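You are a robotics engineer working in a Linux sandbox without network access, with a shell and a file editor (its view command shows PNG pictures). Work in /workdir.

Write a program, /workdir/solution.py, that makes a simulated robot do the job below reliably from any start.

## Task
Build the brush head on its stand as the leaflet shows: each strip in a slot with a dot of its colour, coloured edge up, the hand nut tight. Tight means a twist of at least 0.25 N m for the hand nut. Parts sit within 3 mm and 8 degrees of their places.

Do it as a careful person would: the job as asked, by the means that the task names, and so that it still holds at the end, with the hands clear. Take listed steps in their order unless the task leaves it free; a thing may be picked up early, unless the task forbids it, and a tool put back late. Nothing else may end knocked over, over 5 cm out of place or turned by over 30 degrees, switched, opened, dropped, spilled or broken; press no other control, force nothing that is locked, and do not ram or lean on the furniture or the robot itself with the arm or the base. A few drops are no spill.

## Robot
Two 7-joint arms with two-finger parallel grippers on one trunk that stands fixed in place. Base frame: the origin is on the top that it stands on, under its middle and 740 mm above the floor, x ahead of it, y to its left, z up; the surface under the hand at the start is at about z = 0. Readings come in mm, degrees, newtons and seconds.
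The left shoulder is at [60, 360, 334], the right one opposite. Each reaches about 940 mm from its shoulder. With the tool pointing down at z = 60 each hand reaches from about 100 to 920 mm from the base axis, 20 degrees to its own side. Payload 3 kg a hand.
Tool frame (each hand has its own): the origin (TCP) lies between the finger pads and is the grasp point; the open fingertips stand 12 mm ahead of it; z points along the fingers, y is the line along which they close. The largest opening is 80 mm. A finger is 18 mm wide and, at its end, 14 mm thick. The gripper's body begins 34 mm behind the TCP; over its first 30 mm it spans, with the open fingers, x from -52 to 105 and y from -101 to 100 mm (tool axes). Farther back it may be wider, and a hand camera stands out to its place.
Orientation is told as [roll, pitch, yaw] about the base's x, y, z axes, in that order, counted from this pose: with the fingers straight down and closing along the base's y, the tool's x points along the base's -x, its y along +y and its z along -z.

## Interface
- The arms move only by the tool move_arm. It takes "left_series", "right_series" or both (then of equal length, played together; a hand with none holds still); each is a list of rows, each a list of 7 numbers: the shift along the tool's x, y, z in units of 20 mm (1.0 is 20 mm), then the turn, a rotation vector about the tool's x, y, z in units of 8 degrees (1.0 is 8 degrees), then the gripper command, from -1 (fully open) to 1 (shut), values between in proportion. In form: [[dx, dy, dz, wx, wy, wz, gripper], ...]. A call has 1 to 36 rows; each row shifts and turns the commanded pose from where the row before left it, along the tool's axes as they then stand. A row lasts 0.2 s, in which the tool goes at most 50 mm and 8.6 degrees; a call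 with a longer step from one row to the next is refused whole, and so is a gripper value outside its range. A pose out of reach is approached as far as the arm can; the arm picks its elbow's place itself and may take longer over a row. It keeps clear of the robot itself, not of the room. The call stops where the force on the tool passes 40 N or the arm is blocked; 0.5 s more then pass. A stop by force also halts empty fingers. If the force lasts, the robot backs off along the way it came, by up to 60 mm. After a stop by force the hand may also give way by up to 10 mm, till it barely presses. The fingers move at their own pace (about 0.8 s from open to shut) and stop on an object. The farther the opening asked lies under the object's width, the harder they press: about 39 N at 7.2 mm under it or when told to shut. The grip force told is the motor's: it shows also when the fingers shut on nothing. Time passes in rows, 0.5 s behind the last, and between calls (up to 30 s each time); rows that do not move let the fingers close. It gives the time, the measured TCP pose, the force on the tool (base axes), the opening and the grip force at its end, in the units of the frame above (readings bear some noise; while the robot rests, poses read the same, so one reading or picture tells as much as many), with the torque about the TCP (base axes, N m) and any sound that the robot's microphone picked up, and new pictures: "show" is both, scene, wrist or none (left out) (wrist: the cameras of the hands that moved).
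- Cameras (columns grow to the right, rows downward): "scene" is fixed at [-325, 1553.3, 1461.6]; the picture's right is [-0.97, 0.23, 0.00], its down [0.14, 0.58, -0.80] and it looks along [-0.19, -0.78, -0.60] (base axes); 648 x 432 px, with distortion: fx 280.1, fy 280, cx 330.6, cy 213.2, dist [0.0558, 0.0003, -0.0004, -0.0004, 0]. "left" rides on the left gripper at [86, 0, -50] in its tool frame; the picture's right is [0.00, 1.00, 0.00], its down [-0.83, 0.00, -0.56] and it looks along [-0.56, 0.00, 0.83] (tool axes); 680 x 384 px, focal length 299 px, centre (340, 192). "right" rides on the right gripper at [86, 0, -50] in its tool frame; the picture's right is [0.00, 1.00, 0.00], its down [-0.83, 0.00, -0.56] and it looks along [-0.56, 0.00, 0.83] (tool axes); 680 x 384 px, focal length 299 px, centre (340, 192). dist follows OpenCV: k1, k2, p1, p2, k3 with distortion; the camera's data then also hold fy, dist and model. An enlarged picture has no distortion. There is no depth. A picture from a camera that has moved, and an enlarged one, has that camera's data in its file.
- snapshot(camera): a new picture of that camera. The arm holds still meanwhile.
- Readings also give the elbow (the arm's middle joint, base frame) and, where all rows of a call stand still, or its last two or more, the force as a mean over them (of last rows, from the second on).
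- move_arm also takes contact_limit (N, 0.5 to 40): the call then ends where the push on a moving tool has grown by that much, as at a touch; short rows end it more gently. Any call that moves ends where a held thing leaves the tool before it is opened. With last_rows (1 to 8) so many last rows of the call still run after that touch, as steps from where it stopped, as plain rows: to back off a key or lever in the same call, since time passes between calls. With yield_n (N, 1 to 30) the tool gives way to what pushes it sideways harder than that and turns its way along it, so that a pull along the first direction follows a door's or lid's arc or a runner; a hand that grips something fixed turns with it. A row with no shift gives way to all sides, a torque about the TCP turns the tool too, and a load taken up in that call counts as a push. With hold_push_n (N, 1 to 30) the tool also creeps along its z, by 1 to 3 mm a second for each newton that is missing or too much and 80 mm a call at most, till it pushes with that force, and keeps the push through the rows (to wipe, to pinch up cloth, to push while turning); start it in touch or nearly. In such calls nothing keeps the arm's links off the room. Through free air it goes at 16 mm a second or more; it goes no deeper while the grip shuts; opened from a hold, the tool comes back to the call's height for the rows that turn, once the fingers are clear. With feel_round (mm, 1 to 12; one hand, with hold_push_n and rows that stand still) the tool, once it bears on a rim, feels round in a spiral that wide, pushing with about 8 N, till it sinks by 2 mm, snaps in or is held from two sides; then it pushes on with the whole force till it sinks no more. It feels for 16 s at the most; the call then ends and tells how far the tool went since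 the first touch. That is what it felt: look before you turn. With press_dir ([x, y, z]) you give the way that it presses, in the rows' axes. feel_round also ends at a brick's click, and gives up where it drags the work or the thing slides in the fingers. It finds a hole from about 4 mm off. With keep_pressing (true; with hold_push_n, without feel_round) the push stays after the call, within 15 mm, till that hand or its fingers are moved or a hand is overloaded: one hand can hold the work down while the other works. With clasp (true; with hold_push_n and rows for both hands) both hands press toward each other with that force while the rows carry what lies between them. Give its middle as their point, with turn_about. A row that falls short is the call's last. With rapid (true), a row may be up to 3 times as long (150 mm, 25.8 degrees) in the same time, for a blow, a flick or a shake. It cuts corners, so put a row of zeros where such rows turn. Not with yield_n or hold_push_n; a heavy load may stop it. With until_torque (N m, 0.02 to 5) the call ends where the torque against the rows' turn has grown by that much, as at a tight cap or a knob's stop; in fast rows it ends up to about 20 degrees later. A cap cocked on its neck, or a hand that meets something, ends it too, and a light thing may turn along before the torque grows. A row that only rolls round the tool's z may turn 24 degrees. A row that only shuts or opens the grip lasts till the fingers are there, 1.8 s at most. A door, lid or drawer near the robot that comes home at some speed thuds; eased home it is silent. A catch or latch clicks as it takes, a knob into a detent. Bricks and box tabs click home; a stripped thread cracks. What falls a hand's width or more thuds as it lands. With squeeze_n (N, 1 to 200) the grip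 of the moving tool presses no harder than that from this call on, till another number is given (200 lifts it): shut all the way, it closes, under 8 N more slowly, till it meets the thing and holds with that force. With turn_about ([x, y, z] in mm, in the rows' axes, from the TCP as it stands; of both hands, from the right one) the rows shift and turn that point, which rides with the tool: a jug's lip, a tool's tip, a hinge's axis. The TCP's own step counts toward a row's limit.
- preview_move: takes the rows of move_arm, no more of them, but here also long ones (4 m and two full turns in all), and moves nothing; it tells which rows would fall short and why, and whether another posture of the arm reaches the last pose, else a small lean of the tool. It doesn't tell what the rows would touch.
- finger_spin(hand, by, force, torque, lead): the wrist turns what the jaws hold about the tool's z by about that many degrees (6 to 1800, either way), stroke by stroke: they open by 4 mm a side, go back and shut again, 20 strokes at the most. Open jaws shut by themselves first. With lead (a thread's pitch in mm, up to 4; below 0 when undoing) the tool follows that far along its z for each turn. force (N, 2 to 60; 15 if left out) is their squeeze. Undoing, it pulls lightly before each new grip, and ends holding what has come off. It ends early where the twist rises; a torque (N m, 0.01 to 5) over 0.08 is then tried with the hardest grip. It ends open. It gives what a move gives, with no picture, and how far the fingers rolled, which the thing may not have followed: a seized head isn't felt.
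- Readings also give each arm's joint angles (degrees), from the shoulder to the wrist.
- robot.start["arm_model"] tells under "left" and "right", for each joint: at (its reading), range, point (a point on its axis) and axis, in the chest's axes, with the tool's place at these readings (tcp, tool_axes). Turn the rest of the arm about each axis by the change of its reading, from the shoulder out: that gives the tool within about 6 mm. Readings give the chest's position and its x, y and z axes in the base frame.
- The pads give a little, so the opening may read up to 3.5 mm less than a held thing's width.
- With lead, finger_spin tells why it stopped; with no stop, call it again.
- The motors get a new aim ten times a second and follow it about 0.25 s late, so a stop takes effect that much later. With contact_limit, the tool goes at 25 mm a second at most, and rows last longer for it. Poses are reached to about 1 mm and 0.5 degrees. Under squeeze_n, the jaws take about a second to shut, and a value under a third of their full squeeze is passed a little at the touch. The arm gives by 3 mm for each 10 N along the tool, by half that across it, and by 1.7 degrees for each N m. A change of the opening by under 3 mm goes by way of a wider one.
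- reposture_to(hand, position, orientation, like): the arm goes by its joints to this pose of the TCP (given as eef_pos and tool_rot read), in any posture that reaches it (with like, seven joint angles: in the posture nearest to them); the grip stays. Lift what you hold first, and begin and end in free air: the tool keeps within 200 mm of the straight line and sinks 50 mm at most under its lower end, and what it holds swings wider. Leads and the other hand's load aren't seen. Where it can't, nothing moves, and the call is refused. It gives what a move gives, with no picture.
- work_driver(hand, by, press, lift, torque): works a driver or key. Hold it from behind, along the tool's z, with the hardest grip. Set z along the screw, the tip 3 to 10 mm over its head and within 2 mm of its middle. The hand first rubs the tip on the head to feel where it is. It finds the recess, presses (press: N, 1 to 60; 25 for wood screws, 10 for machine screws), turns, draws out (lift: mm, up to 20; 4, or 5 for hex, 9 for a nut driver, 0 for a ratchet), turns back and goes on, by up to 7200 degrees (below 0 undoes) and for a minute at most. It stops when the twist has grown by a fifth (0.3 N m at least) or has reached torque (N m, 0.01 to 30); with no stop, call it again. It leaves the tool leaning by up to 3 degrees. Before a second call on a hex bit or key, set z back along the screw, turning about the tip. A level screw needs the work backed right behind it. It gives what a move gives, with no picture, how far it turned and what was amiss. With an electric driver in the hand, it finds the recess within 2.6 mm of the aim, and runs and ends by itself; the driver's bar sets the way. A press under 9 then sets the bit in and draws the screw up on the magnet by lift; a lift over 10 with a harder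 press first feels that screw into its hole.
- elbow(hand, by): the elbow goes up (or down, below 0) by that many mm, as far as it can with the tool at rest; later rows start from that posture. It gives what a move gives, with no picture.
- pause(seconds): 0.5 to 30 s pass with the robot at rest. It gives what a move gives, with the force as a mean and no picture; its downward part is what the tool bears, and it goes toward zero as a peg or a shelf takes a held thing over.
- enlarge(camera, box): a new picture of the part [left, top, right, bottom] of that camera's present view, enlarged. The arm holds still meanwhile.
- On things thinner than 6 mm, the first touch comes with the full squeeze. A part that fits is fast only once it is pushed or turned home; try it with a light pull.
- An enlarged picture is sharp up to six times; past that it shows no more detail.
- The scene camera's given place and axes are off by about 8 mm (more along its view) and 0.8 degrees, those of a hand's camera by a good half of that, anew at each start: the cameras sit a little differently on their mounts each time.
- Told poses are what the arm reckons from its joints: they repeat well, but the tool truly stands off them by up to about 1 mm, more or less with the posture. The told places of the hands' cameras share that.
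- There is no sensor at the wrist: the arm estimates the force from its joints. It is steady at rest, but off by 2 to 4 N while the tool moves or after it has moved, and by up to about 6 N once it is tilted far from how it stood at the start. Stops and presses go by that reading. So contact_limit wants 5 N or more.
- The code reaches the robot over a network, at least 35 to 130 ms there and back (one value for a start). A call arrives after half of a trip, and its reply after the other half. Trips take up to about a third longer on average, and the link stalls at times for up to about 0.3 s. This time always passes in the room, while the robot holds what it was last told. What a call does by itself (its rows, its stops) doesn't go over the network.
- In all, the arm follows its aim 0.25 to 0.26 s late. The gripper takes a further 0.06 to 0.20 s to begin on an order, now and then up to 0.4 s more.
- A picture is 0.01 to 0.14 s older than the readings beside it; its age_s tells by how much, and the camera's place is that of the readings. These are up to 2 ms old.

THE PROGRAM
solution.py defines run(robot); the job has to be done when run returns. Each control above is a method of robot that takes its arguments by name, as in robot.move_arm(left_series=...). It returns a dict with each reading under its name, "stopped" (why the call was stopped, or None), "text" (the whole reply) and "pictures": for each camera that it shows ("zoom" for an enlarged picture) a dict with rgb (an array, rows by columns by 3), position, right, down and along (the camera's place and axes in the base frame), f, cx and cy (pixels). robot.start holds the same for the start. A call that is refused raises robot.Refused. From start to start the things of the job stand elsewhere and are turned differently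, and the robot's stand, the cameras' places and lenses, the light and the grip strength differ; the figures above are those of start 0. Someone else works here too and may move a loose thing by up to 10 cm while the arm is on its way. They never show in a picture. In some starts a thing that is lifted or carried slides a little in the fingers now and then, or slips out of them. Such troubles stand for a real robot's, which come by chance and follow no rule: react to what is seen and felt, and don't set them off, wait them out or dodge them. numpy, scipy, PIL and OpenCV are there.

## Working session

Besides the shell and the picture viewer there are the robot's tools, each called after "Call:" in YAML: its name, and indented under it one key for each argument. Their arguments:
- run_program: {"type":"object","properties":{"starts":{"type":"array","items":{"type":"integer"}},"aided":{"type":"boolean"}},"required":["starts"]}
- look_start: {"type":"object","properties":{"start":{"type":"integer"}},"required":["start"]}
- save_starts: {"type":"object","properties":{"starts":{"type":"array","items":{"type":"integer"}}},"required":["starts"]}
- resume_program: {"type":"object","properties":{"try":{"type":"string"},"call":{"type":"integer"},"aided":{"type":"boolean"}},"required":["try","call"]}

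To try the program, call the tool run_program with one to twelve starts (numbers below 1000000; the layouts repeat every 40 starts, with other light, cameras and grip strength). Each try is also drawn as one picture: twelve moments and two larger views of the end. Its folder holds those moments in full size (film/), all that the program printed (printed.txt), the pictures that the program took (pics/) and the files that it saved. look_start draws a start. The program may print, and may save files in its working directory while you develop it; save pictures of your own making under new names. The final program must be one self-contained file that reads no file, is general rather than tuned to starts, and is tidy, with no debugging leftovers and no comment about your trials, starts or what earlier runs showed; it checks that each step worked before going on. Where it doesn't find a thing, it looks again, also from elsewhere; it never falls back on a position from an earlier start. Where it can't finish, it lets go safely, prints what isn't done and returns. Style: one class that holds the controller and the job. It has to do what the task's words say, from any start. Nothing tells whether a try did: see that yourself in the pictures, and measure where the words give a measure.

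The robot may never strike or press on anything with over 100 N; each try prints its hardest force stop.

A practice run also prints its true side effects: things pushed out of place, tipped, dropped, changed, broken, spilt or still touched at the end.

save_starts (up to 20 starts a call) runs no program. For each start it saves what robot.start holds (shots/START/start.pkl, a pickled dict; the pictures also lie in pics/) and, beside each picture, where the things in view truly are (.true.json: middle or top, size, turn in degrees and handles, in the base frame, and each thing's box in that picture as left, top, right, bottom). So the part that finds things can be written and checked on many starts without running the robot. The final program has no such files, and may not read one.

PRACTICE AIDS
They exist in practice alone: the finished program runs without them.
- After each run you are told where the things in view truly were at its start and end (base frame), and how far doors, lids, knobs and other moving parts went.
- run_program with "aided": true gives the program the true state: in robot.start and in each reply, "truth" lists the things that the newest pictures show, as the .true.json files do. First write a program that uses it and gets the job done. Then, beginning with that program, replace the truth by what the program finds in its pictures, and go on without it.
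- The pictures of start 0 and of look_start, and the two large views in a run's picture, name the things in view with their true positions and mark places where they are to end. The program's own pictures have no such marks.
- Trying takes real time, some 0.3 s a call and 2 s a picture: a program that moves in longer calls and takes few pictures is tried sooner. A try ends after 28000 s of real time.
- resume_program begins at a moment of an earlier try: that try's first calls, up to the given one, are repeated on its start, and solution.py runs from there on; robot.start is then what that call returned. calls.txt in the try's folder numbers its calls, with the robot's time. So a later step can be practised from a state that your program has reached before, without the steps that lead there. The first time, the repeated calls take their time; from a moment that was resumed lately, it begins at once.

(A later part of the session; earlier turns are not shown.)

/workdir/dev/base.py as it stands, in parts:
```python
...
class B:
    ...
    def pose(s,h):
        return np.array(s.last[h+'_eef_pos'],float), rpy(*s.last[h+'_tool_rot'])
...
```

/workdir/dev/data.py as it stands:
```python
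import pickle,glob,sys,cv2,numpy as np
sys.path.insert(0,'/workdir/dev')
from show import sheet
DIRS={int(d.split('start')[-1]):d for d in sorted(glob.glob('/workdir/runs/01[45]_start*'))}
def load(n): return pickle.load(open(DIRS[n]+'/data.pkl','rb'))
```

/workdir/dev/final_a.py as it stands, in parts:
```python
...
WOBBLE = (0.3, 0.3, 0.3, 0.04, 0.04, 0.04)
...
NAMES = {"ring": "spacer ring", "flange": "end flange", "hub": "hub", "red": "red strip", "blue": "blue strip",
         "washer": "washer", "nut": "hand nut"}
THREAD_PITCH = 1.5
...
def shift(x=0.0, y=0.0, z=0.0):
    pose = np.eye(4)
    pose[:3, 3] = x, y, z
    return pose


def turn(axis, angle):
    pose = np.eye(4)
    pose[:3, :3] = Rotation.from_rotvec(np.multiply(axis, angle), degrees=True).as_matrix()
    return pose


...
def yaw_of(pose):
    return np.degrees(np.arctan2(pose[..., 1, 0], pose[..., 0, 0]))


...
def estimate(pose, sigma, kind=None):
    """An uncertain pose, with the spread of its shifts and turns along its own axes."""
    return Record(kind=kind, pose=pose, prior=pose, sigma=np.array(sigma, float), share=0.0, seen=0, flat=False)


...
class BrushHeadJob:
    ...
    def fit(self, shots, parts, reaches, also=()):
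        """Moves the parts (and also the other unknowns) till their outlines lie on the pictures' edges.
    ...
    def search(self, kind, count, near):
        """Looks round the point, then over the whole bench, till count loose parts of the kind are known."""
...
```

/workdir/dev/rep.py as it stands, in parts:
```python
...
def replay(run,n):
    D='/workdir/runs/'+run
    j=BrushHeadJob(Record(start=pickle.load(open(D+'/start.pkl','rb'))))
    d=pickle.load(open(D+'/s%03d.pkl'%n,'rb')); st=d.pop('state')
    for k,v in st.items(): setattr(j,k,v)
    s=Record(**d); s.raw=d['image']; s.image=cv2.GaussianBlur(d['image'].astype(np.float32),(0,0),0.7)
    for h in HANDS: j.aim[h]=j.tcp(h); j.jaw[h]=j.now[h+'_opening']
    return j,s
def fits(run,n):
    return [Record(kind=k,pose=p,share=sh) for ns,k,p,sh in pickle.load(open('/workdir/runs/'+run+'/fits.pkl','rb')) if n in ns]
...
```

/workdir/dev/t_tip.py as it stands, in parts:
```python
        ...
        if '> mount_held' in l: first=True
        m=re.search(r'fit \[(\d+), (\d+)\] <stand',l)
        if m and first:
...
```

```bash
cd /workdir && for d in runs/044*; do echo == $d; cat $d/printed.txt | cut -c1-600 | head -3; done
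```

```text
== runs/044_start1
base w-29 r100 f168 h-90=151/2236 | none w-31 r98 f168 h-90=151/2230 | w0 w-13 r97 f167 h-91=151/2236 | w0 w-22 r95 f166 h-92=151/2233 | r w-9 r109 f166 h-92=151/2234 | r w-9 r109 f165 h-93=151/2230 | p w-10 r108 f165 h-93=151/2229 | t=2051 calls=934 shots=129 cpu=54
== runs/044_start12
base w-64 r172 f-163 h90=151/2234 | f w-49 r-172 f-147 h89=151/2211 | p w-49 r-173 f-148 h89=151/2216?it turns too hard, o | wd w-68 r-175 f-149 h87=151/2238 | w-x w-61 r-177 f-150 h87=151/2236 | w+y w-80 r-177 f-150 h87=151/2220?it turns too hard, o | r w-76 r-172 f-150 h86=152/2113 | t=2076 calls=921 shots=125 cpu=52
== runs/044_start13
base w86 r6 f-25 h-90=151/2227 | f w83 r3 f-27 h-91=151/2233 | p w77 r-1 f-29 h-93=151/2234 | wd w71 r-4 f-30 h-94=151/2232 | w-x w50 r-5 f-30 h-94=151/2232 | w+y w33 r-22 f-30 h-94=151/2230 | r w16 r-37 f-30 h-94=151/2225 | t=2110 calls=876 shots=116 cpu=43
== runs/044_start14
base w118 r27 f-169 h-180=151/2230 | wd w102 r26 f-170 h179=151/2236 | wd w84 r23 f-172 h178=151/2227 | r w71 r11 f-173 h177=151/2238 | f w78 r20 f-162 h176=151/2241 | w0 w77 r19 f-163 h175=151/2235 | none w76 r18 f-163 h175=151/2233 | t=2053 calls=872 shots=117 cpu=45
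== runs/044_start16
base w66 r-96 f120 h90=152/2115 | w+x w71 r-96 f120 h90=152/2113 | w-x w94 r-87 f120 h90=152/2115 | w+y w106 r-87 f120 h90=152/2113 | w-y w118 r-89 f120 h90=151/2230 | r w120 r-87 f119 h89=151/2235?None | f w125 r-80 f127 h87=151/2221 | t=1931 calls=865 shots=117 cpu=40
== runs/044_start17
base w127 r-80 f18 h0=151/2231 | p w125 r-81 f17 h-1=151/2219?it turns too hard, o | w+y w107 r-83 f16 h-2=151/2237 | w0 w89 r-83 f16 h-2=151/2229 | f w92 r-80 f19 h-3=151/2237 | w-x w80 r-81 f19 h-3=151/2234 | wd w87 r-81 f19 h-3=151/2229 | t=1969 calls=873 shots=116 cpu=43
== runs/044_start19
base w123 r15 f6 h-90=151/2239?None | r w117 r9 f3 h-93=152/2122 | w-y w130 r8 f1 h-95=151/2237 | f w122 r1 f-6 h-97=151/2228 | w+x w120 r0 f-6 h-97=151/2239 | w0 w110 r-2 f-6 h-97=151/2221 | wd w122 r-3 f-7 h-97=151/2224?it turns too hard, o | t=2042 calls=871 shots=116 cpu=43
== runs/044_start2
base w-30 r131 f70 h90=151/2230 | wd w-49 r130 f69 h89=151/2232 | wd w-60 r128 f68 h88=151/2232 | r w-62 r127 f68 h88=151/2217?it turns too hard, o | f w-47 r143 f84 h87=151/2200?it turns too hard, o | w0 w-34 r141 f83 h87=151/2232 | none w-36 r140 f83 h87=151/2236 | t=1979 calls=893 shots=121 cpu=56
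== runs/044_start21
base w88 r-108 f-13 h180=151/2230 | r w84 r-113 f-14 h179=152/2110 | w-y w99 r-113 f-14 h179=152/2117 | f w107 r-105 f-6 h179=151/2233 | w+x w114 r-106 f-7 h178=152/2120 | w0 w128 r-107 f-8 h177=151/2290 | wd w125 r-109 f-9 h176=152/2121 | t=2144 calls=936 shots=127 cpu=49
== runs/044_start25
base w-114 r-25 f-123 h0=151/2233 | w+x w-108 r-26 f-125 h-1=151/2237 | w-x w-99 r-29 f-126 h-2=151/2231 | w+y w-116 r-31 f-127 h-4=151/2226 | w-y w-102 r-31 f-127 h-3=151/2236 | r w-113 r-41 f-127 h-4=151/2233 | f w-128 r-56 f-142 h-4=151/2234 | t=2014 calls=894 shots=119 cpu=46
== runs/044_start3
base w-29 r79 f-156 h0=151/2238 | p w-33 r75 f-158 h-2=151/2235 | w+y w-26 r73 f-159 h-3=151/2240 | w0 w-31 r71 f-160 h-4=152/2120 | f w-36 r66 f-165 h-4=152/2117 | w-x w-44 r61 f-165 h-5=152/2113 | wd w-38 r61 f-165 h-5=151/2239 | t=2120 calls=915 shots=129 cpu=42
== runs/044_start4
base w-60 r9 f57 h0=151/2234 | none w-62 r8 f56 h-1=151/2237 | w0 w-66 r6 f55 h-2=151/2232 | w0 w-57 r5 f54 h-3=151/2230 | r w-59 r6 f54 h-3=151/2237 | r w-50 r17 f54 h-3=151/2237 | p w-52 r15 f53 h-3=151/2236 | t=2026 calls=911 shots=132 cpu=40
```

```bash
cd /workdir && cat runs/04[0-4]*/log.txt runs/039*/log.txt runs/032*/log.txt | grep "! finger_spin" | sed -E 's/^.*! finger_spin //; s/\[[-0-9., ]+\]//g; s/[0-9.]+/N/g' | sort | uniq -c | sort -rn | cut -c1-420 | head; echo; grep -h -B3 "RESULT" runs/044_start16/log.txt | grep -v "^--" | cut -c1-330 | head -40
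```

```text
     85 the twist at the wrist rose to the torque asked for []   N
     72 it has come off its thread and is still held []   N
      9 it turns too hard, or the strokes slip, at about N N m []   N

 425.2  343     = move right [364.7  94.3 163.6] 1.80 -> False ([364.6, 94.7, 168.9], [-2.2, -0.9, -0.9]) (0.0s)
 425.2  343    < lower_onto -> True  (0.0s)
 500.9  366      ! finger_spin the twist at the wrist rose to the torque asked for [] [365.3, 94.5, 160.5] [-1.3, -0.7, 0.9] 60.5
 546.0  370    RESULT base [66, -96, 120, 90] 152.0 2115.0
 673.9  427      = move right [363.9  93.9 163.2] 1.80 -> False ([364.9, 94.0, 168.9], [-1.3, -0.9, 0.7]) (0.0s)
 673.9  427     < lower_onto -> True  (0.0s)
 742.4  450       ! finger_spin the twist at the wrist rose to the torque asked for [] [364.8, 93.3, 158.7] [-1.2, 0.9, 0.3] 60.7
 764.8  454     RESULT w+x [71, -96, 120, 90] 152.0 2113.0
 881.8  507       = move right [362.9  94.3 162.5] 1.80 -> False ([363.5, 94.4, 168.1], [-0.1, 0.9, 1.1]) (0.0s)
 881.8  507      < lower_onto -> True  (0.0s)
 950.1  530        ! finger_spin the twist at the wrist rose to the torque asked for [] [363.9, 93.8, 158.3] [-1.8, -1.1, -0.8] 60.1
 988.0  534      RESULT w-x [94, -87, 120, 90] 152.0 2115.0
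1110.7  589        = move right [362.2  94.7 163. ] 1.80 -> False ([363.0, 94.7, 168.4], [0.4, 0.1, -0.6]) (0.0s)
1110.7  589       < lower_onto -> True  (0.0s)
1178.2  612         ! finger_spin the twist at the wrist rose to the torque asked for [] [363.3, 94.3, 158.5] [-2.4, -1.0, 0.4] 60.5
1206.9  616       RESULT w+y [106, -87, 120, 90] 152.0 2113.0
1319.8  669         = move right [361.9  95.1 162.5] 1.80 -> False ([362.2, 94.9, 167.8], [-1.4, 0.6, -0.7]) (0.0s)
1319.8  669        < lower_onto -> True  (0.0s)
1388.1  692          ! finger_spin the twist at the wrist rose to the torque asked for [] [362.6, 95.2, 157.3] [-1.9, -2.0, 0.9] 58.0
1420.3  696        RESULT w-y [118, -89, 120, 90] 151.0 2230.0
1542.3  753             ! move_arm stopped in row 6 (right hand): the force on the tool changed by as much as was asked; the commanded pose now lies on the row's line, as far along as the tool got [] [361.9, 94.5, 168.8] [-2.8, -2.1, 1.4] 38.7
1544.1  753          = move right [362.1  94.8 163.1] 1.80 -> False ([361.9, 94.5, 168.8], [-2.8, -2.1, 1.4]) (0.0s)
1544.1  753         < lower_onto -> True  (0.0s)
1673.3  780         RESULT r [120, -87, 119, 89] 151.0 2235.0
1812.0  837           = move right [362.6  94.6 162.2] 1.80 -> False ([361.7, 94.7, 167.9], [-0.6, -1.2, -2.2]) (0.0s)
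1812.0  837          < lower_onto -> True  (0.0s)
1890.2  860            ! finger_spin the twist at the wrist rose to the torque asked for [] [362.0, 94.4, 158.0] [-1.6, -2.6, -1.1] 59.6
1929.7  864          RESULT f [125, -80, 127, 87] 151.0 2221.0
```

```bash
cd /workdir && sed -n 1,400p src/60_grasp.py | grep -n "def " ; grep -n "def seats" -A32 src/60_grasp.py; ls runs/044_start16 | head -5; ls runs/044_start16 | wc -l; grep -n "RESULT" runs/044_start16/log.txt
```

```text
4:    def pinch_line(kind, in_hand):
11:    def width_in(self, kind, in_hand):
18:    def settled(self, kind, in_hand):
24:    def stances(self, part):
44:    def grips(self, part, stances, pitches, rolls=(0,), short=0.0):
58:    def plan_pick(self, hand, part, grips):
75:    def seats(self, kind):
85:    def release_pose(self, kind, seat, in_hand):
95:    def mount_path(self, kind, seat, in_hand):
106:    def plan_mount(self, hand, kind, in_hand):
114:    def plan_fetch(self, part):
134:    def awkwardness(kind, up):
140:    def rests(self, kind, in_hand):
164:    def free_spots(self, part):
175:    def plan_set_down(self, hand, part, in_hand, enough=1):
192:    def plan_shift(self, part, worst=np.inf):
215:    def outlook(self, kind, rest):
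221:    def choose_set_down(self, part):
232:    def pulls(self, part):
249:    def plan_drag(self, part):
269:    def forget(self, part):
273:    def look_again(self, hand, part):
294:    def holds(self):
308:    def corrected_grip(self, part, way, planned):
323:    def close_in(self, hand, part, grip):
332:    def lift(self, hand, part):
348:    def pick(self, part, way):
366:    def look_in_hand(self):
386:    def let_go(self):
393:    def set_down(self):
75:    def seats(self, kind):
76-        """The poses in which the next part of this kind may end on the stand."""
77-        if kind in COLOURS:
78-            hub = next(part for part in self.built if part.kind == "hub")
79-            slots = [hub.pose @ turn(Z, 90 * k + 45 * COLOURS.index(kind)) @ shift(SLOT_RADIUS, 0, -0.25) for k in range(4)]
80-            return [slot for slot in slots if all(np.linalg.norm(slot[:3, 3] - part.pose[:3, 3]) > 15 for part in self.built)]
81-        below = COLLAR + sum(ROUND[part.kind][1] for part in self.built if part.kind in ROUND)
82-        return [self.stand.pose @ shift(z=below + ROUND[kind][1] / 2) @ turn(Z, yaw)
83-                for yaw in range(0, 360, 90 if kind == "hub" else 30)]
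84-
85-    def release_pose(self, kind, seat, in_hand):
86-        """The tool's pose when the part is as far down toward its seat as the hand can take it."""
87-        tool = seat @ inv(in_hand)
88-        if kind in COLOURS:
89-            return tool
90-        if kind == "nut":
91-            return shift(z=4) @ tool
92-        fingertips = apply(tool, self.finger_points(0))[:, 2].min()
93-        return shift(z=max(self.stand.pose[2, 3] + TIP - 30.5 - tool[2, 3], seat[2, 3] - ROUND[kind][1] / 2 + 2.5 - fingertips, 1)) @ tool
94-
95-    def mount_path(self, kind, seat, in_hand):
96-        """The poses from which the hand looks at the stand, hovers over the seat, and lets go."""
97-        last = self.release_pose(kind, seat, in_hand)
98-        tip = self.stand.pose[2, 3] + TIP
99-        lowest = self.part_points(kind, last @ in_hand)[:, 2].min()
100-        over = shift(z=max(tip + (28 if kind in COLOURS else 45) - lowest, tip + 72 - last[2, 3])) @ last
101-        eye = (over @ self.mount["left"])[:3, 3]
102-        target = self.stand.pose[:3, 3] + (SHOULDER - 22 if kind in COLOURS else TIP) * Z
103-        sight = over[:3, :3] @ np.array([-np.sin(np.radians(22)), 0, np.cos(np.radians(22))])
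104-        return [shift(*(target - eye - sight * (target - eye)[2] / sight[2])) @ over, over, last]
105-
106-    def plan_mount(self, hand, kind, in_hand):
107-        """Ways to the stand with the part in the hand, the cramped near slots first; a way's index is that of its seat."""
calls.txt
film
film.png
fits.pkl
log.txt
126
1029: 546.0  370    RESULT base [66, -96, 120, 90] 152.0 2115.0
1067: 764.8  454     RESULT w+x [71, -96, 120, 90] 152.0 2113.0
1104: 988.0  534      RESULT w-x [94, -87, 120, 90] 152.0 2115.0
1136:1206.9  616       RESULT w+y [106, -87, 120, 90] 152.0 2113.0
1173:1420.3  696        RESULT w-y [118, -89, 120, 90] 151.0 2230.0
1205:1673.3  780         RESULT r [120, -87, 119, 89] 151.0 2235.0
1238:1929.7  864          RESULT f [125, -80, 127, 87] 151.0 2221.0
```

```bash
cd /workdir && cat dev/rep.py | head -40; sed -n 1030,1068p runs/044_start16/log.txt | cut -c1-210
```

```text
from lib import *
def replay(run,n):
    D='/workdir/runs/'+run
    j=BrushHeadJob(Record(start=pickle.load(open(D+'/start.pkl','rb'))))
    d=pickle.load(open(D+'/s%03d.pkl'%n,'rb')); st=d.pop('state')
    for k,v in st.items(): setattr(j,k,v)
    s=Record(**d); s.raw=d['image']; s.image=cv2.GaussianBlur(d['image'].astype(np.float32),(0,0),0.7)
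    for h in HANDS: j.aim[h]=j.tcp(h); j.jaw[h]=j.now[h+'_opening']
    return j,s
def fits(run,n):
    return [Record(kind=k,pose=p,share=sh) for ns,k,p,sh in pickle.load(open('/workdir/runs/'+run+'/fits.pkl','rb')) if n in ns]
def view(items,out='/workdir/pics/m1.png',cols=2,k=1,scale=1.0,gain=1.2):
    ims=[]
    for it in items:
        run,n=it[:2]; j,s=replay(run,n); F=fits(run,n); mode=it[2] if len(it)>2 else 'b'
        F=[] if mode=='n' or not F else [max(F,key=lambda f:f.share)] if mode=='b' else F[-1:]
        if F: j.loose=[p for p in j.loose if p.kind!=F[0].kind or np.linalg.norm(p.pose[:3,3]-F[0].pose[:3,3])>10]; j.built=[p for p in j.built if p.kind!=F[0].kind or np.linalg.norm(p.pose[:3,3]-F[0].pose[:3,3])>10]
        if F and j.held is not None and j.held.kind==F[0].kind: j.held=None
        im=overlay(j,s,F,k,gain); cv2.putText(im,'%s %d'%(run[4:],n),(5,20),0,0.6,(0,255,255),2); ims.append(im)
    sheet(ims,cols,out,scale)
if __name__=='__main__':
    items=[];run=None
    for a in sys.argv[1:]:
        if '_' in a: run=a
        elif a[-1] in 'nl': items.append((run,int(a[:-1]),a[-1]))
        else: items.append((run,int(a)))
    view(items,cols=2 if len(items)<=6 else 3,scale=1 if len(items)<=6 else 0.7)
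 605.2  386    > spin right -1 1.00
 605.2  387       ! finger_spin it has come off its thread and is still held [] [364.9, 94.2, 173.7] [-0.1, -1.0, -0.3] 37.8
 628.5  387    < spin -> None  (0.0s)
 631.9  389    = move right [364.9  94.2 209.7] 5 -> True ([364.9, 94.5, 210.1], [-1.6, -1.1, -1.5]) (0.0s)
 632.7  391    = plan_mount left washer [0. 0. 8.] -> (<way left c1 [365.   94.4 158.3] lean0 yaw-30>,<way left c1 [365.   94.4 158.3] lean0 yaw-60>)  (0.0s)
 632.7  392      REFUSED reposture_to it found no way there; nothing moved
 639.3  394     = swing right [  0. -30.   0.  80.   0.  80.   0.] -> True  (0.0s)
 642.7  395     = swing left [ 40.7  -9.5  -0.5 146.2   0.1  43.1  10.2] [396.9  75.5 229.7] -> True  (0.0s)
 642.7  396    = enter <way left c1 [365.   94.4 158.3] lean0 yaw-30> -> True  (0.1s)
 643.5  397    > look_at_stand left
 643.5  399     fit [76, 77] <stand [365.6  93.6  11.4] t0 y-0 s0.86/129> d [ 0.5 -0.2 -0.6 -0.1  0.  -0.1] err [ 0.6 -0.4 -0.6] t0
 643.5  399    < look_at_stand -> True  (0.1s)
 648.4  402    = move left [365.6  93.6 156.5] 5 -> True ([365.7, 93.7, 157.0], [-0.3, -0.5, -1.0]) (0.0s)
 658.4  412    > mount_held nut
 658.4  412     > look_in_hand
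 658.4  413      fit [79] <nut [ 434.3 -359.8  888.4] t50 y-122 s0.57/95> d [ 1.  -1.2  0.8 -0.4  0.1  0.3] err [-1.7  0.2  0.4] t50
 658.4  413      fit [79] <nut [ 434.5 -359.8  888.4] t49 y-105 s0.85/87> d [ 0.6 -1.3  0.7 -0.7 -0.   7.4] err [-1.5  0.2  0.4] t50
 658.4  413      fit [79] <nut [ 434.5 -359.8  888.4] t49 y-105 s0.88/87> d [ 2.4 -4.1  3.9 -8.8 -1.4  7.9] err [-1.5  0.2  0.4] t50
 658.4  413      fit [79] <nut [ 430.5 -361.   894.1] t22 y-152 s0.34/44> d [ 1.4  0.3 -1.1 -2.  -3.7 -3.8] err [-5.5 -1.   6.1] t50
 658.4  413      fit [79] <nut [ 432.4 -357.7  894.2] t19 y-116 s0.35/44> d [-0.3  0.1 -0.   0.6 -0.3  2.2] err [-3.6  2.3  6.2] t50
 658.4  413      fit [79] <nut [ 434.7 -359.8  888.5] t50 y-147 s0.91/85> d [  4.9  -2.    9.  -20.8 -29.2  -5.4] err [-1.3  0.2  0.5] t50
 658.4  413     < look_in_hand -> True [  -1.    -0.1   -7.3   -0.8   -0.3 -156.7] (0.2s)
 658.4  413     = plan_mount right nut [ 1.  -0.1  7.3] -> (<way right c0 [364.7  93.8 162.7] lean1 yaw-173>,<way right c0 [366.4  94.6 162.7] lean0 yaw37>)  (0.0s)
 662.1  414      = swing left [  0. -30.   0.  80.   0.  80.   0.] -> True  (0.0s)
 666.0  415      = swing right [  57.8    4.1    1.3  129.7    0.    46.9 -127.6] [329.4  90.2 229.4] -> True  (0.0s)
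 666.0  416     = enter <way right c0 [364.7  93.8 162.7] lean1 yaw-173> -> True  (0.0s)
 667.6  418     > look_at_stand right
 667.6  420      fit [80, 81] <stand [365.5  93.5  11.7] t0 y-0 s0.95/128> d [-0.1 -0.2 -0.3 -0.2 -0.1 -0. ] err [ 0.5 -0.5 -0.3] t0
 667.6  420     < look_at_stand -> True  (0.1s)
 667.6  420     > look_in_hand
 667.6  421      fit [82] <nut [330.6  90.5 222. ] t1 y30 s0.92/87> d [ 0.4 -0.5 -0.1 -0.4 -0.3  0.1] err [ 1.6 -0.5  1. ] t0
 667.6  421     < look_in_hand -> True [  -1.6    0.2   -7.4   -1.3    0.2 -156.6] (0.0s)
 667.6  422     > lower_onto [365.4  93.9 151.7]
 672.2  427         ! move_arm stopped in row 6 (right hand): the force on the tool changed by as much as was asked; the commanded pose now lies on the row's line, as far along as the tool got [] [364.9, 94.0, 
 673.9  427      = move right [363.9  93.9 163.2] 1.80 -> False ([364.9, 94.0, 168.9], [-1.3, -0.9, 0.7]) (0.0s)
 673.9  427     < lower_onto -> True  (0.0s)
 742.4  450       ! finger_spin the twist at the wrist rose to the torque asked for [] [364.8, 93.3, 158.7] [-1.2, 0.9, 0.3] 60.7
 764.8  454     RESULT w+x [71, -96, 120, 90] 152.0 2113.0
 818.1  468     > spin right -1 1.00
```

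```bash
cd /workdir/dev && cat > t_off.py <<'E'
from rep import *
import re,glob,os
rows=[]
for D in sorted(glob.glob('/workdir/runs/044_start*')):
    run=os.path.basename(D); last=None; nutyaw=None
    for line in open(D+'/log.txt'):
        m=re.search(r'fit \[(\d+), (\d+)\] <stand',line)
        if m: cur=(int(m[1]),int(m[2]))
        m=re.search(r'fit \[(\d+)\] <nut',line)
        if m: nshot=int(m[1])
        if '> lower_onto' in line: last=cur; ns=nshot if 'nshot' in dir() else None
        m=re.search(r'RESULT (\S+) \[(.*)\] (\S+) (\S+)',line)
        if m:
            j,s1=replay(run,last[1]); _,s0=replay(run,last[0]); j2,s2=replay(run,ns)
            ny=[t['yaw'] for t in s2.truth if t['name']=='hand nut']
            st=j.stand; st.pose=st.prior=[f for f in fits(run,last[1]) if f.kind=='stand'][-1].pose
            base=shift(*st.pose[:2,3],12)
            parts=[estimate(base@shift(z=z),(1,1,0.05,0.05,0.05,1),k) for k,z in (('washer',129.8),('ring',119.8),('flange',107.85),('hub',78.9))]
            hy=float(m[2].split(',')[-1]) if '?' not in m[2].split(',')[-1] else 0
            parts[3].pose=parts[3].prior=parts[3].pose@turn(Z,hy)
            st.pose=st.prior=base@turn(Z,yaw_of(st.pose)); st.sigma=np.array([2,2,0.05,0.05,0.05,2])
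            j.built=parts
            s1.wobble=estimate(np.eye(4),WOBBLE)
            j.fit([s1],[st]+parts,(2,1.2,0.7,0.5,0.4),[s1.wobble])
            off=[p.pose[:2,3]-st.pose[:2,3] for p in parts]
            rows.append((run,m[1],m[2],float(m[3]),ny,off,[p.share for p in parts],yaw_of(st.pose)))
            print(run[9:],m[1].ljust(4),'**' if float(m[3])>151.5 else '  ','nut%5d'%(ny[0] if ny else 999),m[2].ljust(22),' '.join('%s(%5.2f %5.2f)'%(p.kind[0],*o) for p,o in zip(parts,off)),s1.hand[0],'%.1f %.1f %.1f'%(parts[0].share,parts[1].share,parts[2].share),flush=True)
pickle.dump(rows,open('/tmp/off.pkl','wb'))
E
PYTHONPATH=. timeout 500 python3 t_off.py
```

```text
Traceback (most recent call last):
  File "/workdir/dev/t_off.py", line 1, in <module>
    from rep import *
  File "/workdir/dev/rep.py", line 1, in <module>
    from lib import *
  File "/workdir/dev/lib.py", line 3, in <module>
    from data import *
  File "/workdir/dev/data.py", line 1, in <module>
    import pickle,glob,sys,cv2,numpy as np
ModuleNotFoundError: No module named 'cv2'
```

```bash
cd /workdir/dev && echo $PYTHONPATH; cat lib.py | head -8; PYTHONPATH=.:$PYTHONPATH timeout 500 python3 t_off.py
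```

```text
import glob,sys,pickle,time
sys.path.insert(0,'/workdir/dev')
from data import *
_src='\n'.join(open(f).read() for f in sorted(glob.glob('/workdir/src/*.py')))
open('/tmp/_sol.py','w').write(_src)
exec(compile(_src,'/tmp/_sol.py','exec'))
np.set_printoptions(precision=2,suppress=True,linewidth=170)
KIND={'end flange':'flange','hand nut':'nut','slotted hub':'hub','spacer ring':'ring','thick washer':'washer','red brush strip':'red','blue brush strip':'blue','dressing stand':'stand'}
1 base    nut   98 -29, 100, 168, -90     w( 0.04  0.02) r( 0.66 -0.02) f(-0.03  1.01) h(-0.33 -1.18) l 1.0 0.9 1.0
1 none    nut   38 -31, 98, 168, -90      w( 0.32 -0.40) r( 0.72  0.03) f(-0.17  0.94) h( 0.22 -0.48) l 1.0 0.9 1.0
1 w0      nut   23 -13, 97, 167, -91      w(-0.38  0.14) r( 0.79  0.06) f(-0.19  0.94) h( 0.02  0.02) l 1.0 1.0 1.0
1 w0      nut -157 -22, 95, 166, -92      w( 0.14  0.71) r( 0.77  0.05) f(-0.32  1.00) h(-0.02  0.12) l 1.0 1.0 1.0
1 r       nut  143 -9, 109, 166, -92      w( 0.06  0.32) r( 0.05  0.50) f(-0.20  1.07) h( 0.14  0.25) l 1.0 0.9 1.0
1 r       nut -113 -9, 109, 165, -93      w(-0.17 -0.49) r(-0.19 -0.24) f(-0.21  0.96) h(-0.06  0.07) l 1.0 0.7 1.0
1 p       nut  157 -10, 108, 165, -93     w(-0.09 -0.57) r(-0.35  0.04) f(-0.11  1.17) h( 0.08  0.24) l 1.0 1.0 1.0
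12 base    nut   68 -64, 172, -163, 90     w(-0.38  0.26) r( 0.50 -0.20) f( 0.27  0.18) h( 0.53 -0.16) r 0.9 1.0 1.0
12 f       nut -101 -49, -172, -147, 89    w(-0.31 -0.25) r( 0.57 -0.35) f( 0.48  0.27) h( 0.30 -0.26) r 1.0 0.8 1.0
12 p       nut  142 -49, -173, -148, 89    w(-0.46 -0.23) r( 0.53 -0.38) f( 0.43  0.28) h( 0.01 -0.05) r 1.0 1.0 1.0
12 wd      nut  151 -68, -175, -149, 87    w( 0.31  0.53) r( 0.41 -0.21) f( 0.38  0.46) h( 0.24  0.07) r 1.0 0.9 1.0
12 w-x     nut  -83 -61, -177, -150, 87    w(-0.45 -0.01) r( 0.31 -0.17) f( 0.18  0.49) h( 0.08  0.06) r 1.0 0.9 1.0
12 w+y     nut    7 -80, -177, -150, 87    w( 0.00  0.75) r( 0.23 -0.19) f( 0.20  0.57) h(-0.10 -0.19) r 0.9 0.9 1.0
12 r    ** nut -113 -76, -172, -150, 86    w( 0.21  0.61) r( 0.59  0.50) f( 0.20  0.50) h( 0.06  0.01) l 1.0 0.9 1.0
13 base    nut   -8 86, 6, -25, -90        w( 0.32 -0.51) r(-0.08  0.11) f( 0.55 -0.18) h( 0.25 -0.09) r 1.0 0.9 1.0
13 f       nut    8 83, 3, -27, -91        w(-0.64  0.23) r(-0.62  0.45) f( 0.26 -0.20) h( 0.02 -0.01) r 0.9 0.9 1.0
13 p       nut   23 77, -1, -29, -93       w(-0.65  0.44) r(-0.50  0.12) f( 0.14 -0.54) h(-0.00 -0.04) r 1.0 0.9 1.0
13 wd      nut -158 71, -4, -30, -94       w(-0.09 -0.31) r( 0.12  0.19) f( 0.16 -0.42) h( 0.27  0.06) r 1.0 0.7 1.0
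13 w-x     nut  172 50, -5, -30, -94       w(-0.50 -0.38) r(-0.30  0.12) f( 0.19 -0.46) h( 0.06 -0.07) r 1.0 0.9 1.0
13 w+y     nut  -38 33, -22, -30, -94      w( 0.72  0.30) r( 0.89  0.31) f( 0.24 -0.42) h( 0.33  0.17) r 1.0 0.8 1.0
13 r       nut   22 16, -37, -30, -94      w( 0.43  0.01) r(-0.40 -0.18) f( 0.10 -0.47) h( 0.15 -0.07) r 1.0 0.6 1.0
14 base    nut   37 118, 27, -169, -180    w( 0.41  0.43) r( 0.69 -0.54) f( 0.44  0.41) h( 0.13 -0.03) l 1.0 0.9 1.0
14 wd      nut  127 102, 26, -170, 179     w( 0.67  0.07) r( 0.40 -0.66) f( 0.43  0.27) h( 0.09  0.23) l 1.0 0.9 1.0
14 wd      nut    4 84, 23, -172, 178      w( 0.37  0.42) r( 0.29  0.45) f( 0.45  0.72) h( 0.00  0.04) l 1.0 0.8 1.0
14 r       nut  -53 71, 11, -173, 177      w( 0.30  0.33) r( 0.31  0.33) f( 0.44  0.81) h( 0.07 -0.06) l 1.0 0.8 1.0
14 f       nut  -98 78, 20, -162, 176      w( 0.01  0.07) r( 0.04  0.09) f( 0.40  0.41) h(-0.01 -0.07) l 1.0 0.8 1.0
14 w0      nut  168 77, 19, -163, 175      w(-0.34  0.29) r( 0.14  0.15) f( 0.31  0.61) h(-0.01 -0.06) l 1.0 1.0 1.0
14 none    nut  141 76, 18, -163, 175      w(-0.37  0.42) r( 0.13  0.21) f( 0.38  0.57) h(-0.02  0.01) l 1.0 0.8 1.0
16 base ** nut  -68 66, -96, 120, 90       w(-0.03  0.02) r(-0.05  0.31) f(-0.21 -0.41) h(-0.34 -0.19) r 1.0 0.8 1.0
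16 w+x  ** nut    7 71, -96, 120, 90       w( 0.63 -0.04) r( 0.05 -0.19) f(-0.10 -0.76) h(-0.24 -0.18) r 1.0 1.0 1.0
16 w-x  ** nut  -23 94, -87, 120, 90       w(-0.62  0.40) r( 0.19 -0.89) f(-0.24 -0.89) h( 0.05 -0.31) r 1.0 1.0 1.0
16 w+y  ** nut  -23 106, -87, 120, 90      w( 0.12  0.82) r( 0.17 -0.95) f(-0.23 -0.87) h( 0.12 -0.30) r 1.0 1.0 1.0
16 w-y     nut -113 118, -89, 120, 90      w(-0.34 -0.19) r(-0.48 -0.35) f(-0.41 -0.82) h( 0.06 -0.33) r 1.0 0.9 1.0
16 r       nut  112 120, -87, 119, 89      w(-0.02  0.03) r(-0.06 -0.52) f(-0.35 -0.75) h(-0.33 -0.08) r 1.0 0.9 1.0
16 f       nut   37 125, -80, 127, 87      w( 0.21 -0.21) r( 0.30 -0.56) f( 0.20 -0.83) h( 0.05  0.38) r 1.0 0.9 1.0
17 base    nut   22 127, -80, 18, 0        w( 0.14  0.44) r( 0.04 -0.33) f( 0.25 -0.47) h( 0.38 -0.20) l 1.0 0.8 1.0
17 p       nut  -20 125, -81, 17, -1       w( 0.24  0.39) r( 0.19  0.09) f( 0.28 -0.27) h( 0.36 -0.16) l 1.0 0.8 1.0
17 w+y     nut  -82 107, -83, 16, -2       w(-0.06  0.63) r( 0.24 -0.41) f( 0.16  0.07) h( 0.13  0.09) l 1.0 0.6 1.0
17 w0      nut  -47 89, -83, 16, -2        w( 0.34  0.38) r( 0.19  0.58) f( 0.11  0.10) h( 0.21 -0.08) l 1.0 0.9 1.0
17 f       nut  -96 92, -80, 19, -3        w( 0.12  0.09) r(-0.12  0.29) f(-0.20 -0.21) h( 0.07 -0.03) l 1.0 0.9 1.0
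17 w-x     nut  127 80, -81, 19, -3        w(-0.53  0.63) r(-0.19  0.43) f(-0.20 -0.14) h( 0.01  0.05) l 1.0 0.9 1.0
17 wd      nut  127 87, -81, 19, -3        w( 0.39 -0.11) r(-0.10  0.36) f(-0.17 -0.16) h( 0.02  0.02) l 1.0 1.0 1.0
19 base    nut -157 123, 15, 6, -90        w( 0.49 -0.30) r(-0.04  0.38) f( 0.18  0.07) h(-0.46  0.18) l 1.0 1.0 1.0
19 r    ** nut   -8 117, 9, 3, -93         w( 0.58  0.23) r( 0.40  0.86) f( 0.40  0.12) h(-0.07  0.05) l 1.0 0.9 1.0
19 w-y     nut   34 130, 8, 1, -95         w( 0.03 -0.74) r( 0.28  0.32) f( 0.35  0.10) h(-0.19  0.05) l 1.0 0.9 1.0
19 f       nut   48 122, 1, -6, -97        w(-0.34 -0.57) r(-0.02  0.25) f(-0.24  0.29) h(-0.11  0.21) l 1.0 0.9 1.0
19 w+x     nut   34 120, 0, -6, -97        w(-0.02  0.62) r( 0.03  0.07) f(-0.26  0.13) h(-0.06  0.01) l 1.0 0.9 1.0
19 w0      nut   48 110, -2, -6, -97       w( 0.01  0.54) r( 0.07  0.62) f(-0.22  0.49) h(-0.08  0.19) l 1.0 0.9 1.0
19 wd      nut    4 122, -3, -7, -97       w(-0.31 -0.18) r( 0.11  0.66) f(-0.20  0.50) h(-0.00  0.22) l 1.0 1.0 1.0
2 base    nut -173 -30, 131, 70, 90       w( 0.20 -0.32) r( 0.43  0.02) f(-0.16 -0.49) h( 0.04 -0.06) l 1.0 0.9 1.0
2 wd      nut  154 -49, 130, 69, 89       w( 0.57  0.04) r( 0.34 -0.02) f(-0.24 -0.48) h(-0.02  0.02) l 1.0 0.8 1.0
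2 wd      nut  143 -60, 128, 68, 88       w( 0.44  0.32) r( 0.48 -0.06) f(-0.22 -0.52) h(-0.06  0.14) l 1.0 0.9 1.0
2 r       nut   38 -62, 127, 68, 88       w( 0.18  0.16) r( 0.18 -0.42) f(-0.26 -0.34) h(-0.02 -0.05) l 1.0 1.0 1.0
2 f       nut   83 -47, 143, 84, 87       w( 0.18 -0.26) r( 0.23 -0.78) f(-0.02 -0.94) h( 0.13 -0.06) l 1.0 0.8 1.0
2 w0      nut  -22 -34, 141, 83, 87       w(-0.48  0.17) r(-0.15 -0.74) f(-0.10 -0.93) h(-0.06 -0.06) l 0.9 1.0 1.0
2 none    nut  142 -36, 140, 83, 87       w(-0.53  0.37) r(-0.15 -0.63) f(-0.12 -0.94) h(-0.16 -0.08) l 1.0 1.0 1.0
21 base    nut -127 88, -108, -13, 180     w( 0.24 -0.40) r(-0.41  0.48) f( 0.30 -0.78) h( 0.62 -0.17) l 1.0 1.0 1.0
21 r    ** nut -143 84, -113, -14, 179     w( 0.32 -0.41) r( 0.05 -0.62) f( 0.11 -0.81) h( 0.32 -0.13) l 1.0 0.9 1.0
21 w-y  ** nut -142 99, -113, -14, 179     w( 0.08 -0.49) r(-0.00 -0.53) f( 0.05 -0.65) h( 0.15 -0.09) l 1.0 0.9 1.0
21 f       nut -122 107, -105, -6, 179     w( 0.30 -0.39) r( 0.20 -0.57) f( 0.20 -0.72) h( 0.36 -0.10) l 1.0 0.9 1.0
21 w+x  ** nut  157 114, -106, -7, 178     w( 0.57 -0.42) r( 0.11 -0.53) f( 0.17 -0.66) h( 0.26 -0.00) l 1.0 0.9 1.0
21 w0      nut  108 128, -107, -8, 177     w(-0.20 -0.45) r(-0.05 -0.42) f(-0.01 -0.65) h( 0.21 -0.07) l 1.0 0.9 1.0
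21 wd   ** nut  -63 125, -109, -9, 176     w(-0.15 -0.13) r(-0.22 -0.37) f(-0.14 -0.57) h( 0.12 -0.06) l 1.0 1.0 1.0
25 base    nut   37 -114, -25, -123, 0     w( 0.29 -0.34) r( 0.13 -0.13) f( 0.45 -0.24) h(-0.02  0.08) r 1.0 0.7 1.0
25 w+x     nut  179 -108, -26, -125, -1    w( 0.86  0.34) r(-0.27 -0.44) f( 0.27 -0.25) h( 0.07  0.12) r 1.0 1.0 1.0
25 w-x     nut  174 -99, -29, -126, -2     w(-0.43 -0.01) r(-0.72 -0.63) f( 0.21 -0.33) h(-0.03 -0.01) r 1.0 0.9 1.0
25 w+y     nut  156 -116, -31, -127, -4    w( 0.45  0.68) r(-0.21  0.06) f( 0.12 -0.55) h(-0.01 -0.05) r 1.0 1.0 1.0
25 w-y     nut  -68 -102, -31, -127, -3    w( 0.55 -0.44) r( 0.13  0.31) f( 0.44 -0.65) h( 0.04 -0.11) r 1.0 0.7 1.0
25 r       nut  112 -113, -41, -127, -4    w( 0.37  0.40) r( 0.34  0.40) f( 0.33 -0.73) h(-0.15  0.32) r 1.0 0.9 1.0
25 f       nut  112 -128, -56, -142, -4    w( 0.38  0.55) r( 0.13  0.26) f( 0.76  0.43) h(-0.00  0.25) r 1.0 0.7 1.0
3 base    nut   98 -29, 79, -156, 0       w( 0.47  0.15) r( 0.11  0.24) f( 0.37  0.30) h( 0.17  0.17) r 1.0 0.8 1.0
3 p       nut -128 -33, 75, -158, -2      w( 0.53  0.12) r( 0.19  0.24) f( 0.28  0.12) h( 0.27  0.17) r 1.0 0.9 1.0
3 w+y     nut   83 -26, 73, -159, -3      w( 0.30  0.67) r( 0.04  0.14) f( 0.17  0.07) h( 0.09  0.02) r 1.0 0.9 1.0
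3 w0   ** nut   -8 -31, 71, -160, -4      w( 0.60 -0.24) r(-0.11 -0.13) f( 0.12 -0.56) h( 0.23  0.12) r 1.0 0.6 1.0
3 f    ** nut    7 -36, 66, -165, -4      w( 0.06 -0.12) r(-0.58 -0.48) f(-0.77 -0.26) h( 0.07 -0.19) r 0.9 1.0 1.0
3 w-x  ** nut  -43 -44, 61, -165, -5      w(-0.60  0.09) r( 0.80 -0.59) f(-0.41 -0.54) h( 0.05 -0.12) r 1.0 0.9 1.0
3 wd      nut   96 -38, 61, -165, -5      w(-0.27 -0.29) r( 0.52 -0.61) f(-0.68 -0.38) h( 0.14 -0.17) r 0.9 1.0 1.0
4 base    nut -158 -60, 9, 57, 0          w( 0.20 -0.01) r(-0.60  0.19) f( 0.31  0.63) h(-0.37  0.34) l 1.0 1.0 1.0
4 none    nut -157 -62, 8, 56, -1         w( 0.34 -0.01) r(-0.41  0.14) f( 0.44  0.49) h( 0.15 -0.02) l 1.0 1.0 1.0
4 w0      nut  127 -66, 6, 55, -2         w( 0.67 -0.25) r(-0.41  0.08) f( 0.51  0.37) h(-0.19  0.16) l 1.0 1.0 1.0
4 w0      nut   68 -57, 5, 54, -3         w( 0.33  0.10) r(-0.34  0.08) f( 0.59  0.32) h( 0.14 -0.04) l 1.0 0.9 1.0
4 r       nut   -8 -59, 6, 54, -3         w( 0.62 -0.32) r( 1.08  0.18) f( 0.64  0.06) h( 0.23 -0.11) l 1.0 0.9 1.0
4 r       nut   -8 -50, 17, 54, -3        w( 0.09 -0.27) r(-0.09  0.15) f( 0.56  0.11) h( 0.14 -0.12) l 1.0 1.0 1.0
4 p       nut   -7 -52, 15, 53, -3        w(-0.32  0.24) r( 0.17  0.33) f( 0.62  0.33) h( 0.14  0.00) l 1.0 0.8 1.0
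```

```bash
cd /workdir/dev && cat > t_off2.py <<'E'
from rep import *
import re,glob,os
Z0={0:('ring',37.95),1:('flange',49.9),2:('hub',78.9),3:('flange',107.85),4:('ring',119.8),5:('washer',129.8)}
for D in sorted(glob.glob('/workdir/runs/044_start*')+glob.glob('/workdir/runs/043_start*')):
    run=os.path.basename(D); seen={}
    for line in open(D+'/log.txt'):
        m=re.search(r'fit \[(\d+), (\d+)\] <stand',line)
        if m: cur=(int(m[1]),int(m[2]))
        if '> lower_onto' in line:
            j,_=replay(run,cur[0]); n=len(j.built)
            if n not in seen or n<6: seen[n]=cur
    out=[]
    for n,ks in ((1,[0]),(2,[1]),(4,[3]),(5,[4])):
        if n not in seen: continue
        j,s0=replay(run,seen[n][0]); _,s1=replay(run,seen[n][1])
        st=j.stand; st.pose=[f for f in fits(run,seen[n][1]) if f.kind=='stand'][-1].pose
        base=shift(*st.pose[:2,3],12)
        st.pose=st.prior=base@turn(Z,yaw_of(st.pose)); st.sigma=np.array([2,2,0.05,0.05,0.05,2])
        k=ks[0]; p=estimate(base@shift(z=Z0[k][1]),(1,1,0.05,0.05,0.05,1),Z0[k][0]); j.built[k]=p
        ss=[s0] if k<2 else [s1]
        for s in ss: s.wobble=estimate(np.eye(4),(0.5,0.5,0.5,0.15,0.15,0.15))
        j.fit(ss,[st,p],(2,1.2,0.7,0.5,0.4),[s.wobble for s in ss])
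        out.append('%s%d(%5.2f %5.2f)%.1f'%(p.kind[0],k,*(p.pose[:2,3]-st.pose[:2,3]),p.share))
    print(run.ljust(12),' '.join(out),flush=True)
E
PYTHONPATH=.:$PYTHONPATH timeout 500 python3 t_off2.py; sed -n 290,430p ../src/60_grasp.py
```

```text
043_start25  r0(-0.20  0.69)0.9 f1( 0.19  0.24)0.9 f3( 0.51  0.71)0.9 r4( 0.34  0.10)1.0
043_start4   r0( 0.35 -0.08)0.8 f1( 0.20  0.14)0.9 f3( 0.04  0.58)1.0 r4( 0.02 -0.23)1.0
044_start1   r0(-0.17  0.32)0.8 f1( 0.21 -0.09)0.9 f3(-0.08  0.88)1.0 r4( 0.59  0.28)1.0
044_start12  r0( 0.03  0.73)0.9 f1(-0.06  0.45)0.9 f3( 0.26  0.31)0.9 r4( 0.33 -0.29)1.0
044_start13  r0( 0.86  0.43)0.8 f1(-0.51  0.59)1.0 f3( 0.51  0.06)0.9 r4(-0.10  0.13)1.0
044_start14  r0(-1.17  0.27)0.9 f1(-0.43  0.25)1.0 f3( 0.34  0.34)1.0 r4( 0.62 -0.57)1.0
044_start16  r0(-0.96  0.26)0.9 f1( 0.18 -0.73)1.0 f3(-0.13 -0.58)1.0 r4(-0.13  0.14)1.0
044_start17  r0( 0.15  0.73)0.9 f1( 0.14 -0.70)0.9 f3( 0.20 -0.45)1.0 r4( 0.02 -0.15)1.0
044_start19  r0( 0.69 -0.01)1.0 f1( 0.10 -0.47)1.0 f3( 0.16  0.16)1.0 r4(-0.06  0.48)1.0
044_start2   r0(-0.38  0.71)0.8 f1( 0.75 -0.59)1.0 f3(-0.25 -0.54)1.0 r4( 0.47  0.05)1.0
044_start21  r0(-0.43 -0.43)0.8 f1(-0.65 -0.16)0.9 f3( 0.24 -0.79)1.0 r4(-0.49  0.48)1.0
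044_start25  r0(-1.24  0.09)0.8 f1(-0.07  0.45)0.9 f3( 0.19 -0.29)1.0 r4(-0.42 -0.44)1.0
044_start3   r0(-0.20 -0.39)0.9 f1( 0.46 -0.11)1.0 f3( 0.28  0.31)1.0 r4( 0.09  0.13)1.0
044_start4   r0( 0.04 -0.16)0.9 f1( 0.40  0.44)0.9 f3( 0.19  0.58)1.0 r4(-0.62  0.28)1.0
        part.kind, part.pose = fresh.kind, fresh.pose
        self.loose.append(part)
        return True

    def holds(self):
        """Whether a part is still between the fingers; if it has gone, it is taken to be somewhere below."""
        part = self.held
        if part is None:
            return False
        if "thud" in self.now["text"]:
            self.settle(part.hand)
        if abs(self.now[part.hand + "_opening"] - self.width_in(part.kind, part.in_hand) + 1) < 5.5:
            return True
        part.pose, self.held = self.tcp(part.hand) @ part.in_hand, None
        self.forget(part)
        self.set_jaws(part.hand, min(self.width_in(part.kind, part.in_hand) + 11, 80))
        return False

    def corrected_grip(self, part, way, planned):
        """The planned grip moved to where the part now shows, or None if the grip needs a new plan."""
        moved = part.pose[:3, 3] - planned[:3, 3]
        axis, was = part.pose[:3, 2], planned[:3, 2]
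        if part.kind in ("ring", "flange", "washer"):
            axis = axis * np.sign(axis @ was)
        grip = shift(*moved) @ way.path[-1]
        if part.kind in COLOURS + ("nut",):
            grip = part.pose @ inv(way.in_hand)
        swivel = Rotation.from_matrix((inv(way.path[-1]) @ grip)[:3, :3]).magnitude()
        if np.linalg.norm(moved) > 8 or axis @ was < 0.992 or swivel > 0.15:
            return None
        options = [shift(z=lift) @ grip for lift in (0, 0.5, 1, 1.5, 2)]
        return next((option for option in options if np.isfinite(self.hand_cost(option, way.opening, part, 1.0))), None)

    def close_in(self, hand, part, grip):
        """Brings the open fingers round a part, down to its floor if it is thin; tells whether nothing was in their way."""
        if not (self.move(hand, grip @ shift(z=-(24 + OVERLAPS[part.kind][0])), 20) and self.home_in(hand, grip, 4, contact_limit=10)):
            return False
        top = part.pose[2, 3] + self.drop_of(part.kind, part.pose)
        if top - apply(grip, self.finger_points(0))[:, 2].min() < 3.5:
            self.home_in(hand, shift(z=-2) @ grip, 0.7, contact_limit=5)
        return True

    def lift(self, hand, part):
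        """Shuts the fingers on a part and raises it; tells whether it came free."""
        part.hand, part.origin = hand, self.tcp(hand)
        part.in_hand = self.settled(part.kind, inv(part.origin) @ part.pose)
        if part.kind == "nut" and np.linalg.norm(part.pose[:2, 3] - self.stand.pose[:2, 3]) < 6:
            self.spin(hand, -1, 2 * FIRM)
        self.set_jaws(hand, 0)
        self.held, lifted = part, shift(z=36) @ self.aim[hand]
        lifted = lifted if self.in_reach(hand, [lifted]) else self.aim[hand] @ shift(z=-45)
        if self.holds() and (self.move(hand, lifted, 5, contact_limit=16) or "left the tool" in (self.now["stopped"] or "")):
            self.rise(hand)
            return True
        if self.holds():
            self.let_go()
        return False

    def pick(self, part, way):
        """Follows a planned way to the part and lifts it; tells whether the part is in the hand."""
        hand, planned = way.hand, part.pose
        self.set_jaws(hand, way.opening)
        if not self.enter(way):
            return False
        if self.move(hand, way.path[1]) and self.look_again(hand, part):
            grip = self.corrected_grip(part, way, planned)
            if grip is None:
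                self.setbacks.append((hand, way.path[-1]))
                return False
            if self.close_in(hand, part, grip) and self.lift(hand, part):
                return self.holds()
        self.setbacks.append((hand, way.path[-1]))
        self.forget(part)
        self.move(hand, self.aim[hand] @ shift(z=-40), 12)
        return False

    def look_in_hand(self):
        """Measures how the part sits between the fingers; tells whether that worked."""
        part, hand = self.held, self.held.hand
        tool = self.tcp(hand)
        shot = self.close_shot(hand, (tool @ part.in_hand)[:3, 3], {"hub": 44, "red": 42, "blue": 42, "flange": 30}.get(part.kind, 26))
        fresh = estimate(tool @ part.in_hand, (2, 2, 2, 4, 4, 4), part.kind)
        self.fit([shot], [fresh], (2.5, 1.5, 0.8, 0.5))
        if fresh.share < 0.85:
            poses = [tool @ shift(z=depth) @ turn(Y, pitch) @ part.in_hand @ turn(Z, spin)
                     for depth in (-4, 0, 4, 8) for pitch in range(-40, 41, 8)
                     for spin in {"hub": (-9, 0, 9), "nut": (-15, 0, 15)}.get(part.kind, [0])]
            other = self.best_fits(shot, part.kind, poses, 8, (3, 3, 3, 6, 6, 6))[0]
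            fresh = other if other.seen ** 0.5 * (other.share - 0.52) > fresh.seen ** 0.5 * (fresh.share - 0.5) else fresh
        if fresh.share < 0.5 or fresh.seen < 22:
            return False
        if part.kind in COLOURS + ("hub",) and fresh.share > 0.75:
            self.turn_right_way(shot, fresh)
        part.kind, part.in_hand = fresh.kind, inv(tool) @ fresh.pose
        return True

    def let_go(self):
        """Opens the fingers and notes where the part was left."""
        part, self.held = self.held, None
        part.pose = self.tcp(part.hand) @ part.in_hand
        self.forget(part)
        self.set_jaws(part.hand, self.width_in(part.kind, part.in_hand) + (7 if part.kind in COLOURS else 11))

    def set_down(self):
        """Puts the part in the hand on a free spot and looks how it lies there."""
        part, hand = self.held, self.held.hand
        for attempt in range(8):
            way = self.choose_set_down(part) if self.holds() else None
            if way is None:
                break
            if not (self.enter(way) and self.move(hand, way.path[1], 25) and self.holds()):
                continue
            start, near, last = way.path
            self.settle(hand)
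            before = part.in_hand
            if self.holds() and self.look_in_hand() and part.in_hand[:3, 2] @ before[:3, 2] < 0.995 and attempt < 4:
                continue
            if self.move(hand, shift(z=16) @ last, 10, contact_limit=8):
                self.move(hand, last, 2, contact_limit=6)
            if self.holds() and (self.tcp(hand)[2, 3] < last[2, 3] + 9 or attempt == 7):
                self.let_go()
                self.setbacks.append((hand, last))
                self.move(hand, self.aim[hand] @ shift(z=-35), 8)
                self.move(hand, start)
                self.examine(part.kind, way.rest[:3, 3], 3, estimate(way.rest, np.ones(6), part.kind))
                return
            self.setbacks += [(hand, last @ turn(Z, yaw)) for yaw in range(0, 360, 30)]
            self.move(hand, near, 15)
        if self.holds():
            self.put_back()

    def put_back(self):
        """The last resort for a part that finds no free spot: lowers it where it came from, till it touches."""
        hand, origin = self.held.hand, self.held.origin
        above = shift(z=CARRY_HEIGHT - origin[2, 3]) @ origin
        if not (self.in_reach(hand, [above, origin]) and self.move(hand, above, 25)):
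            above = self.aim[hand]
        self.move(hand, shift(z=-above[2, 3]) @ above, 5, contact_limit=7)
        if self.holds():
            self.let_go()
        self.move(hand, above, 15)
```

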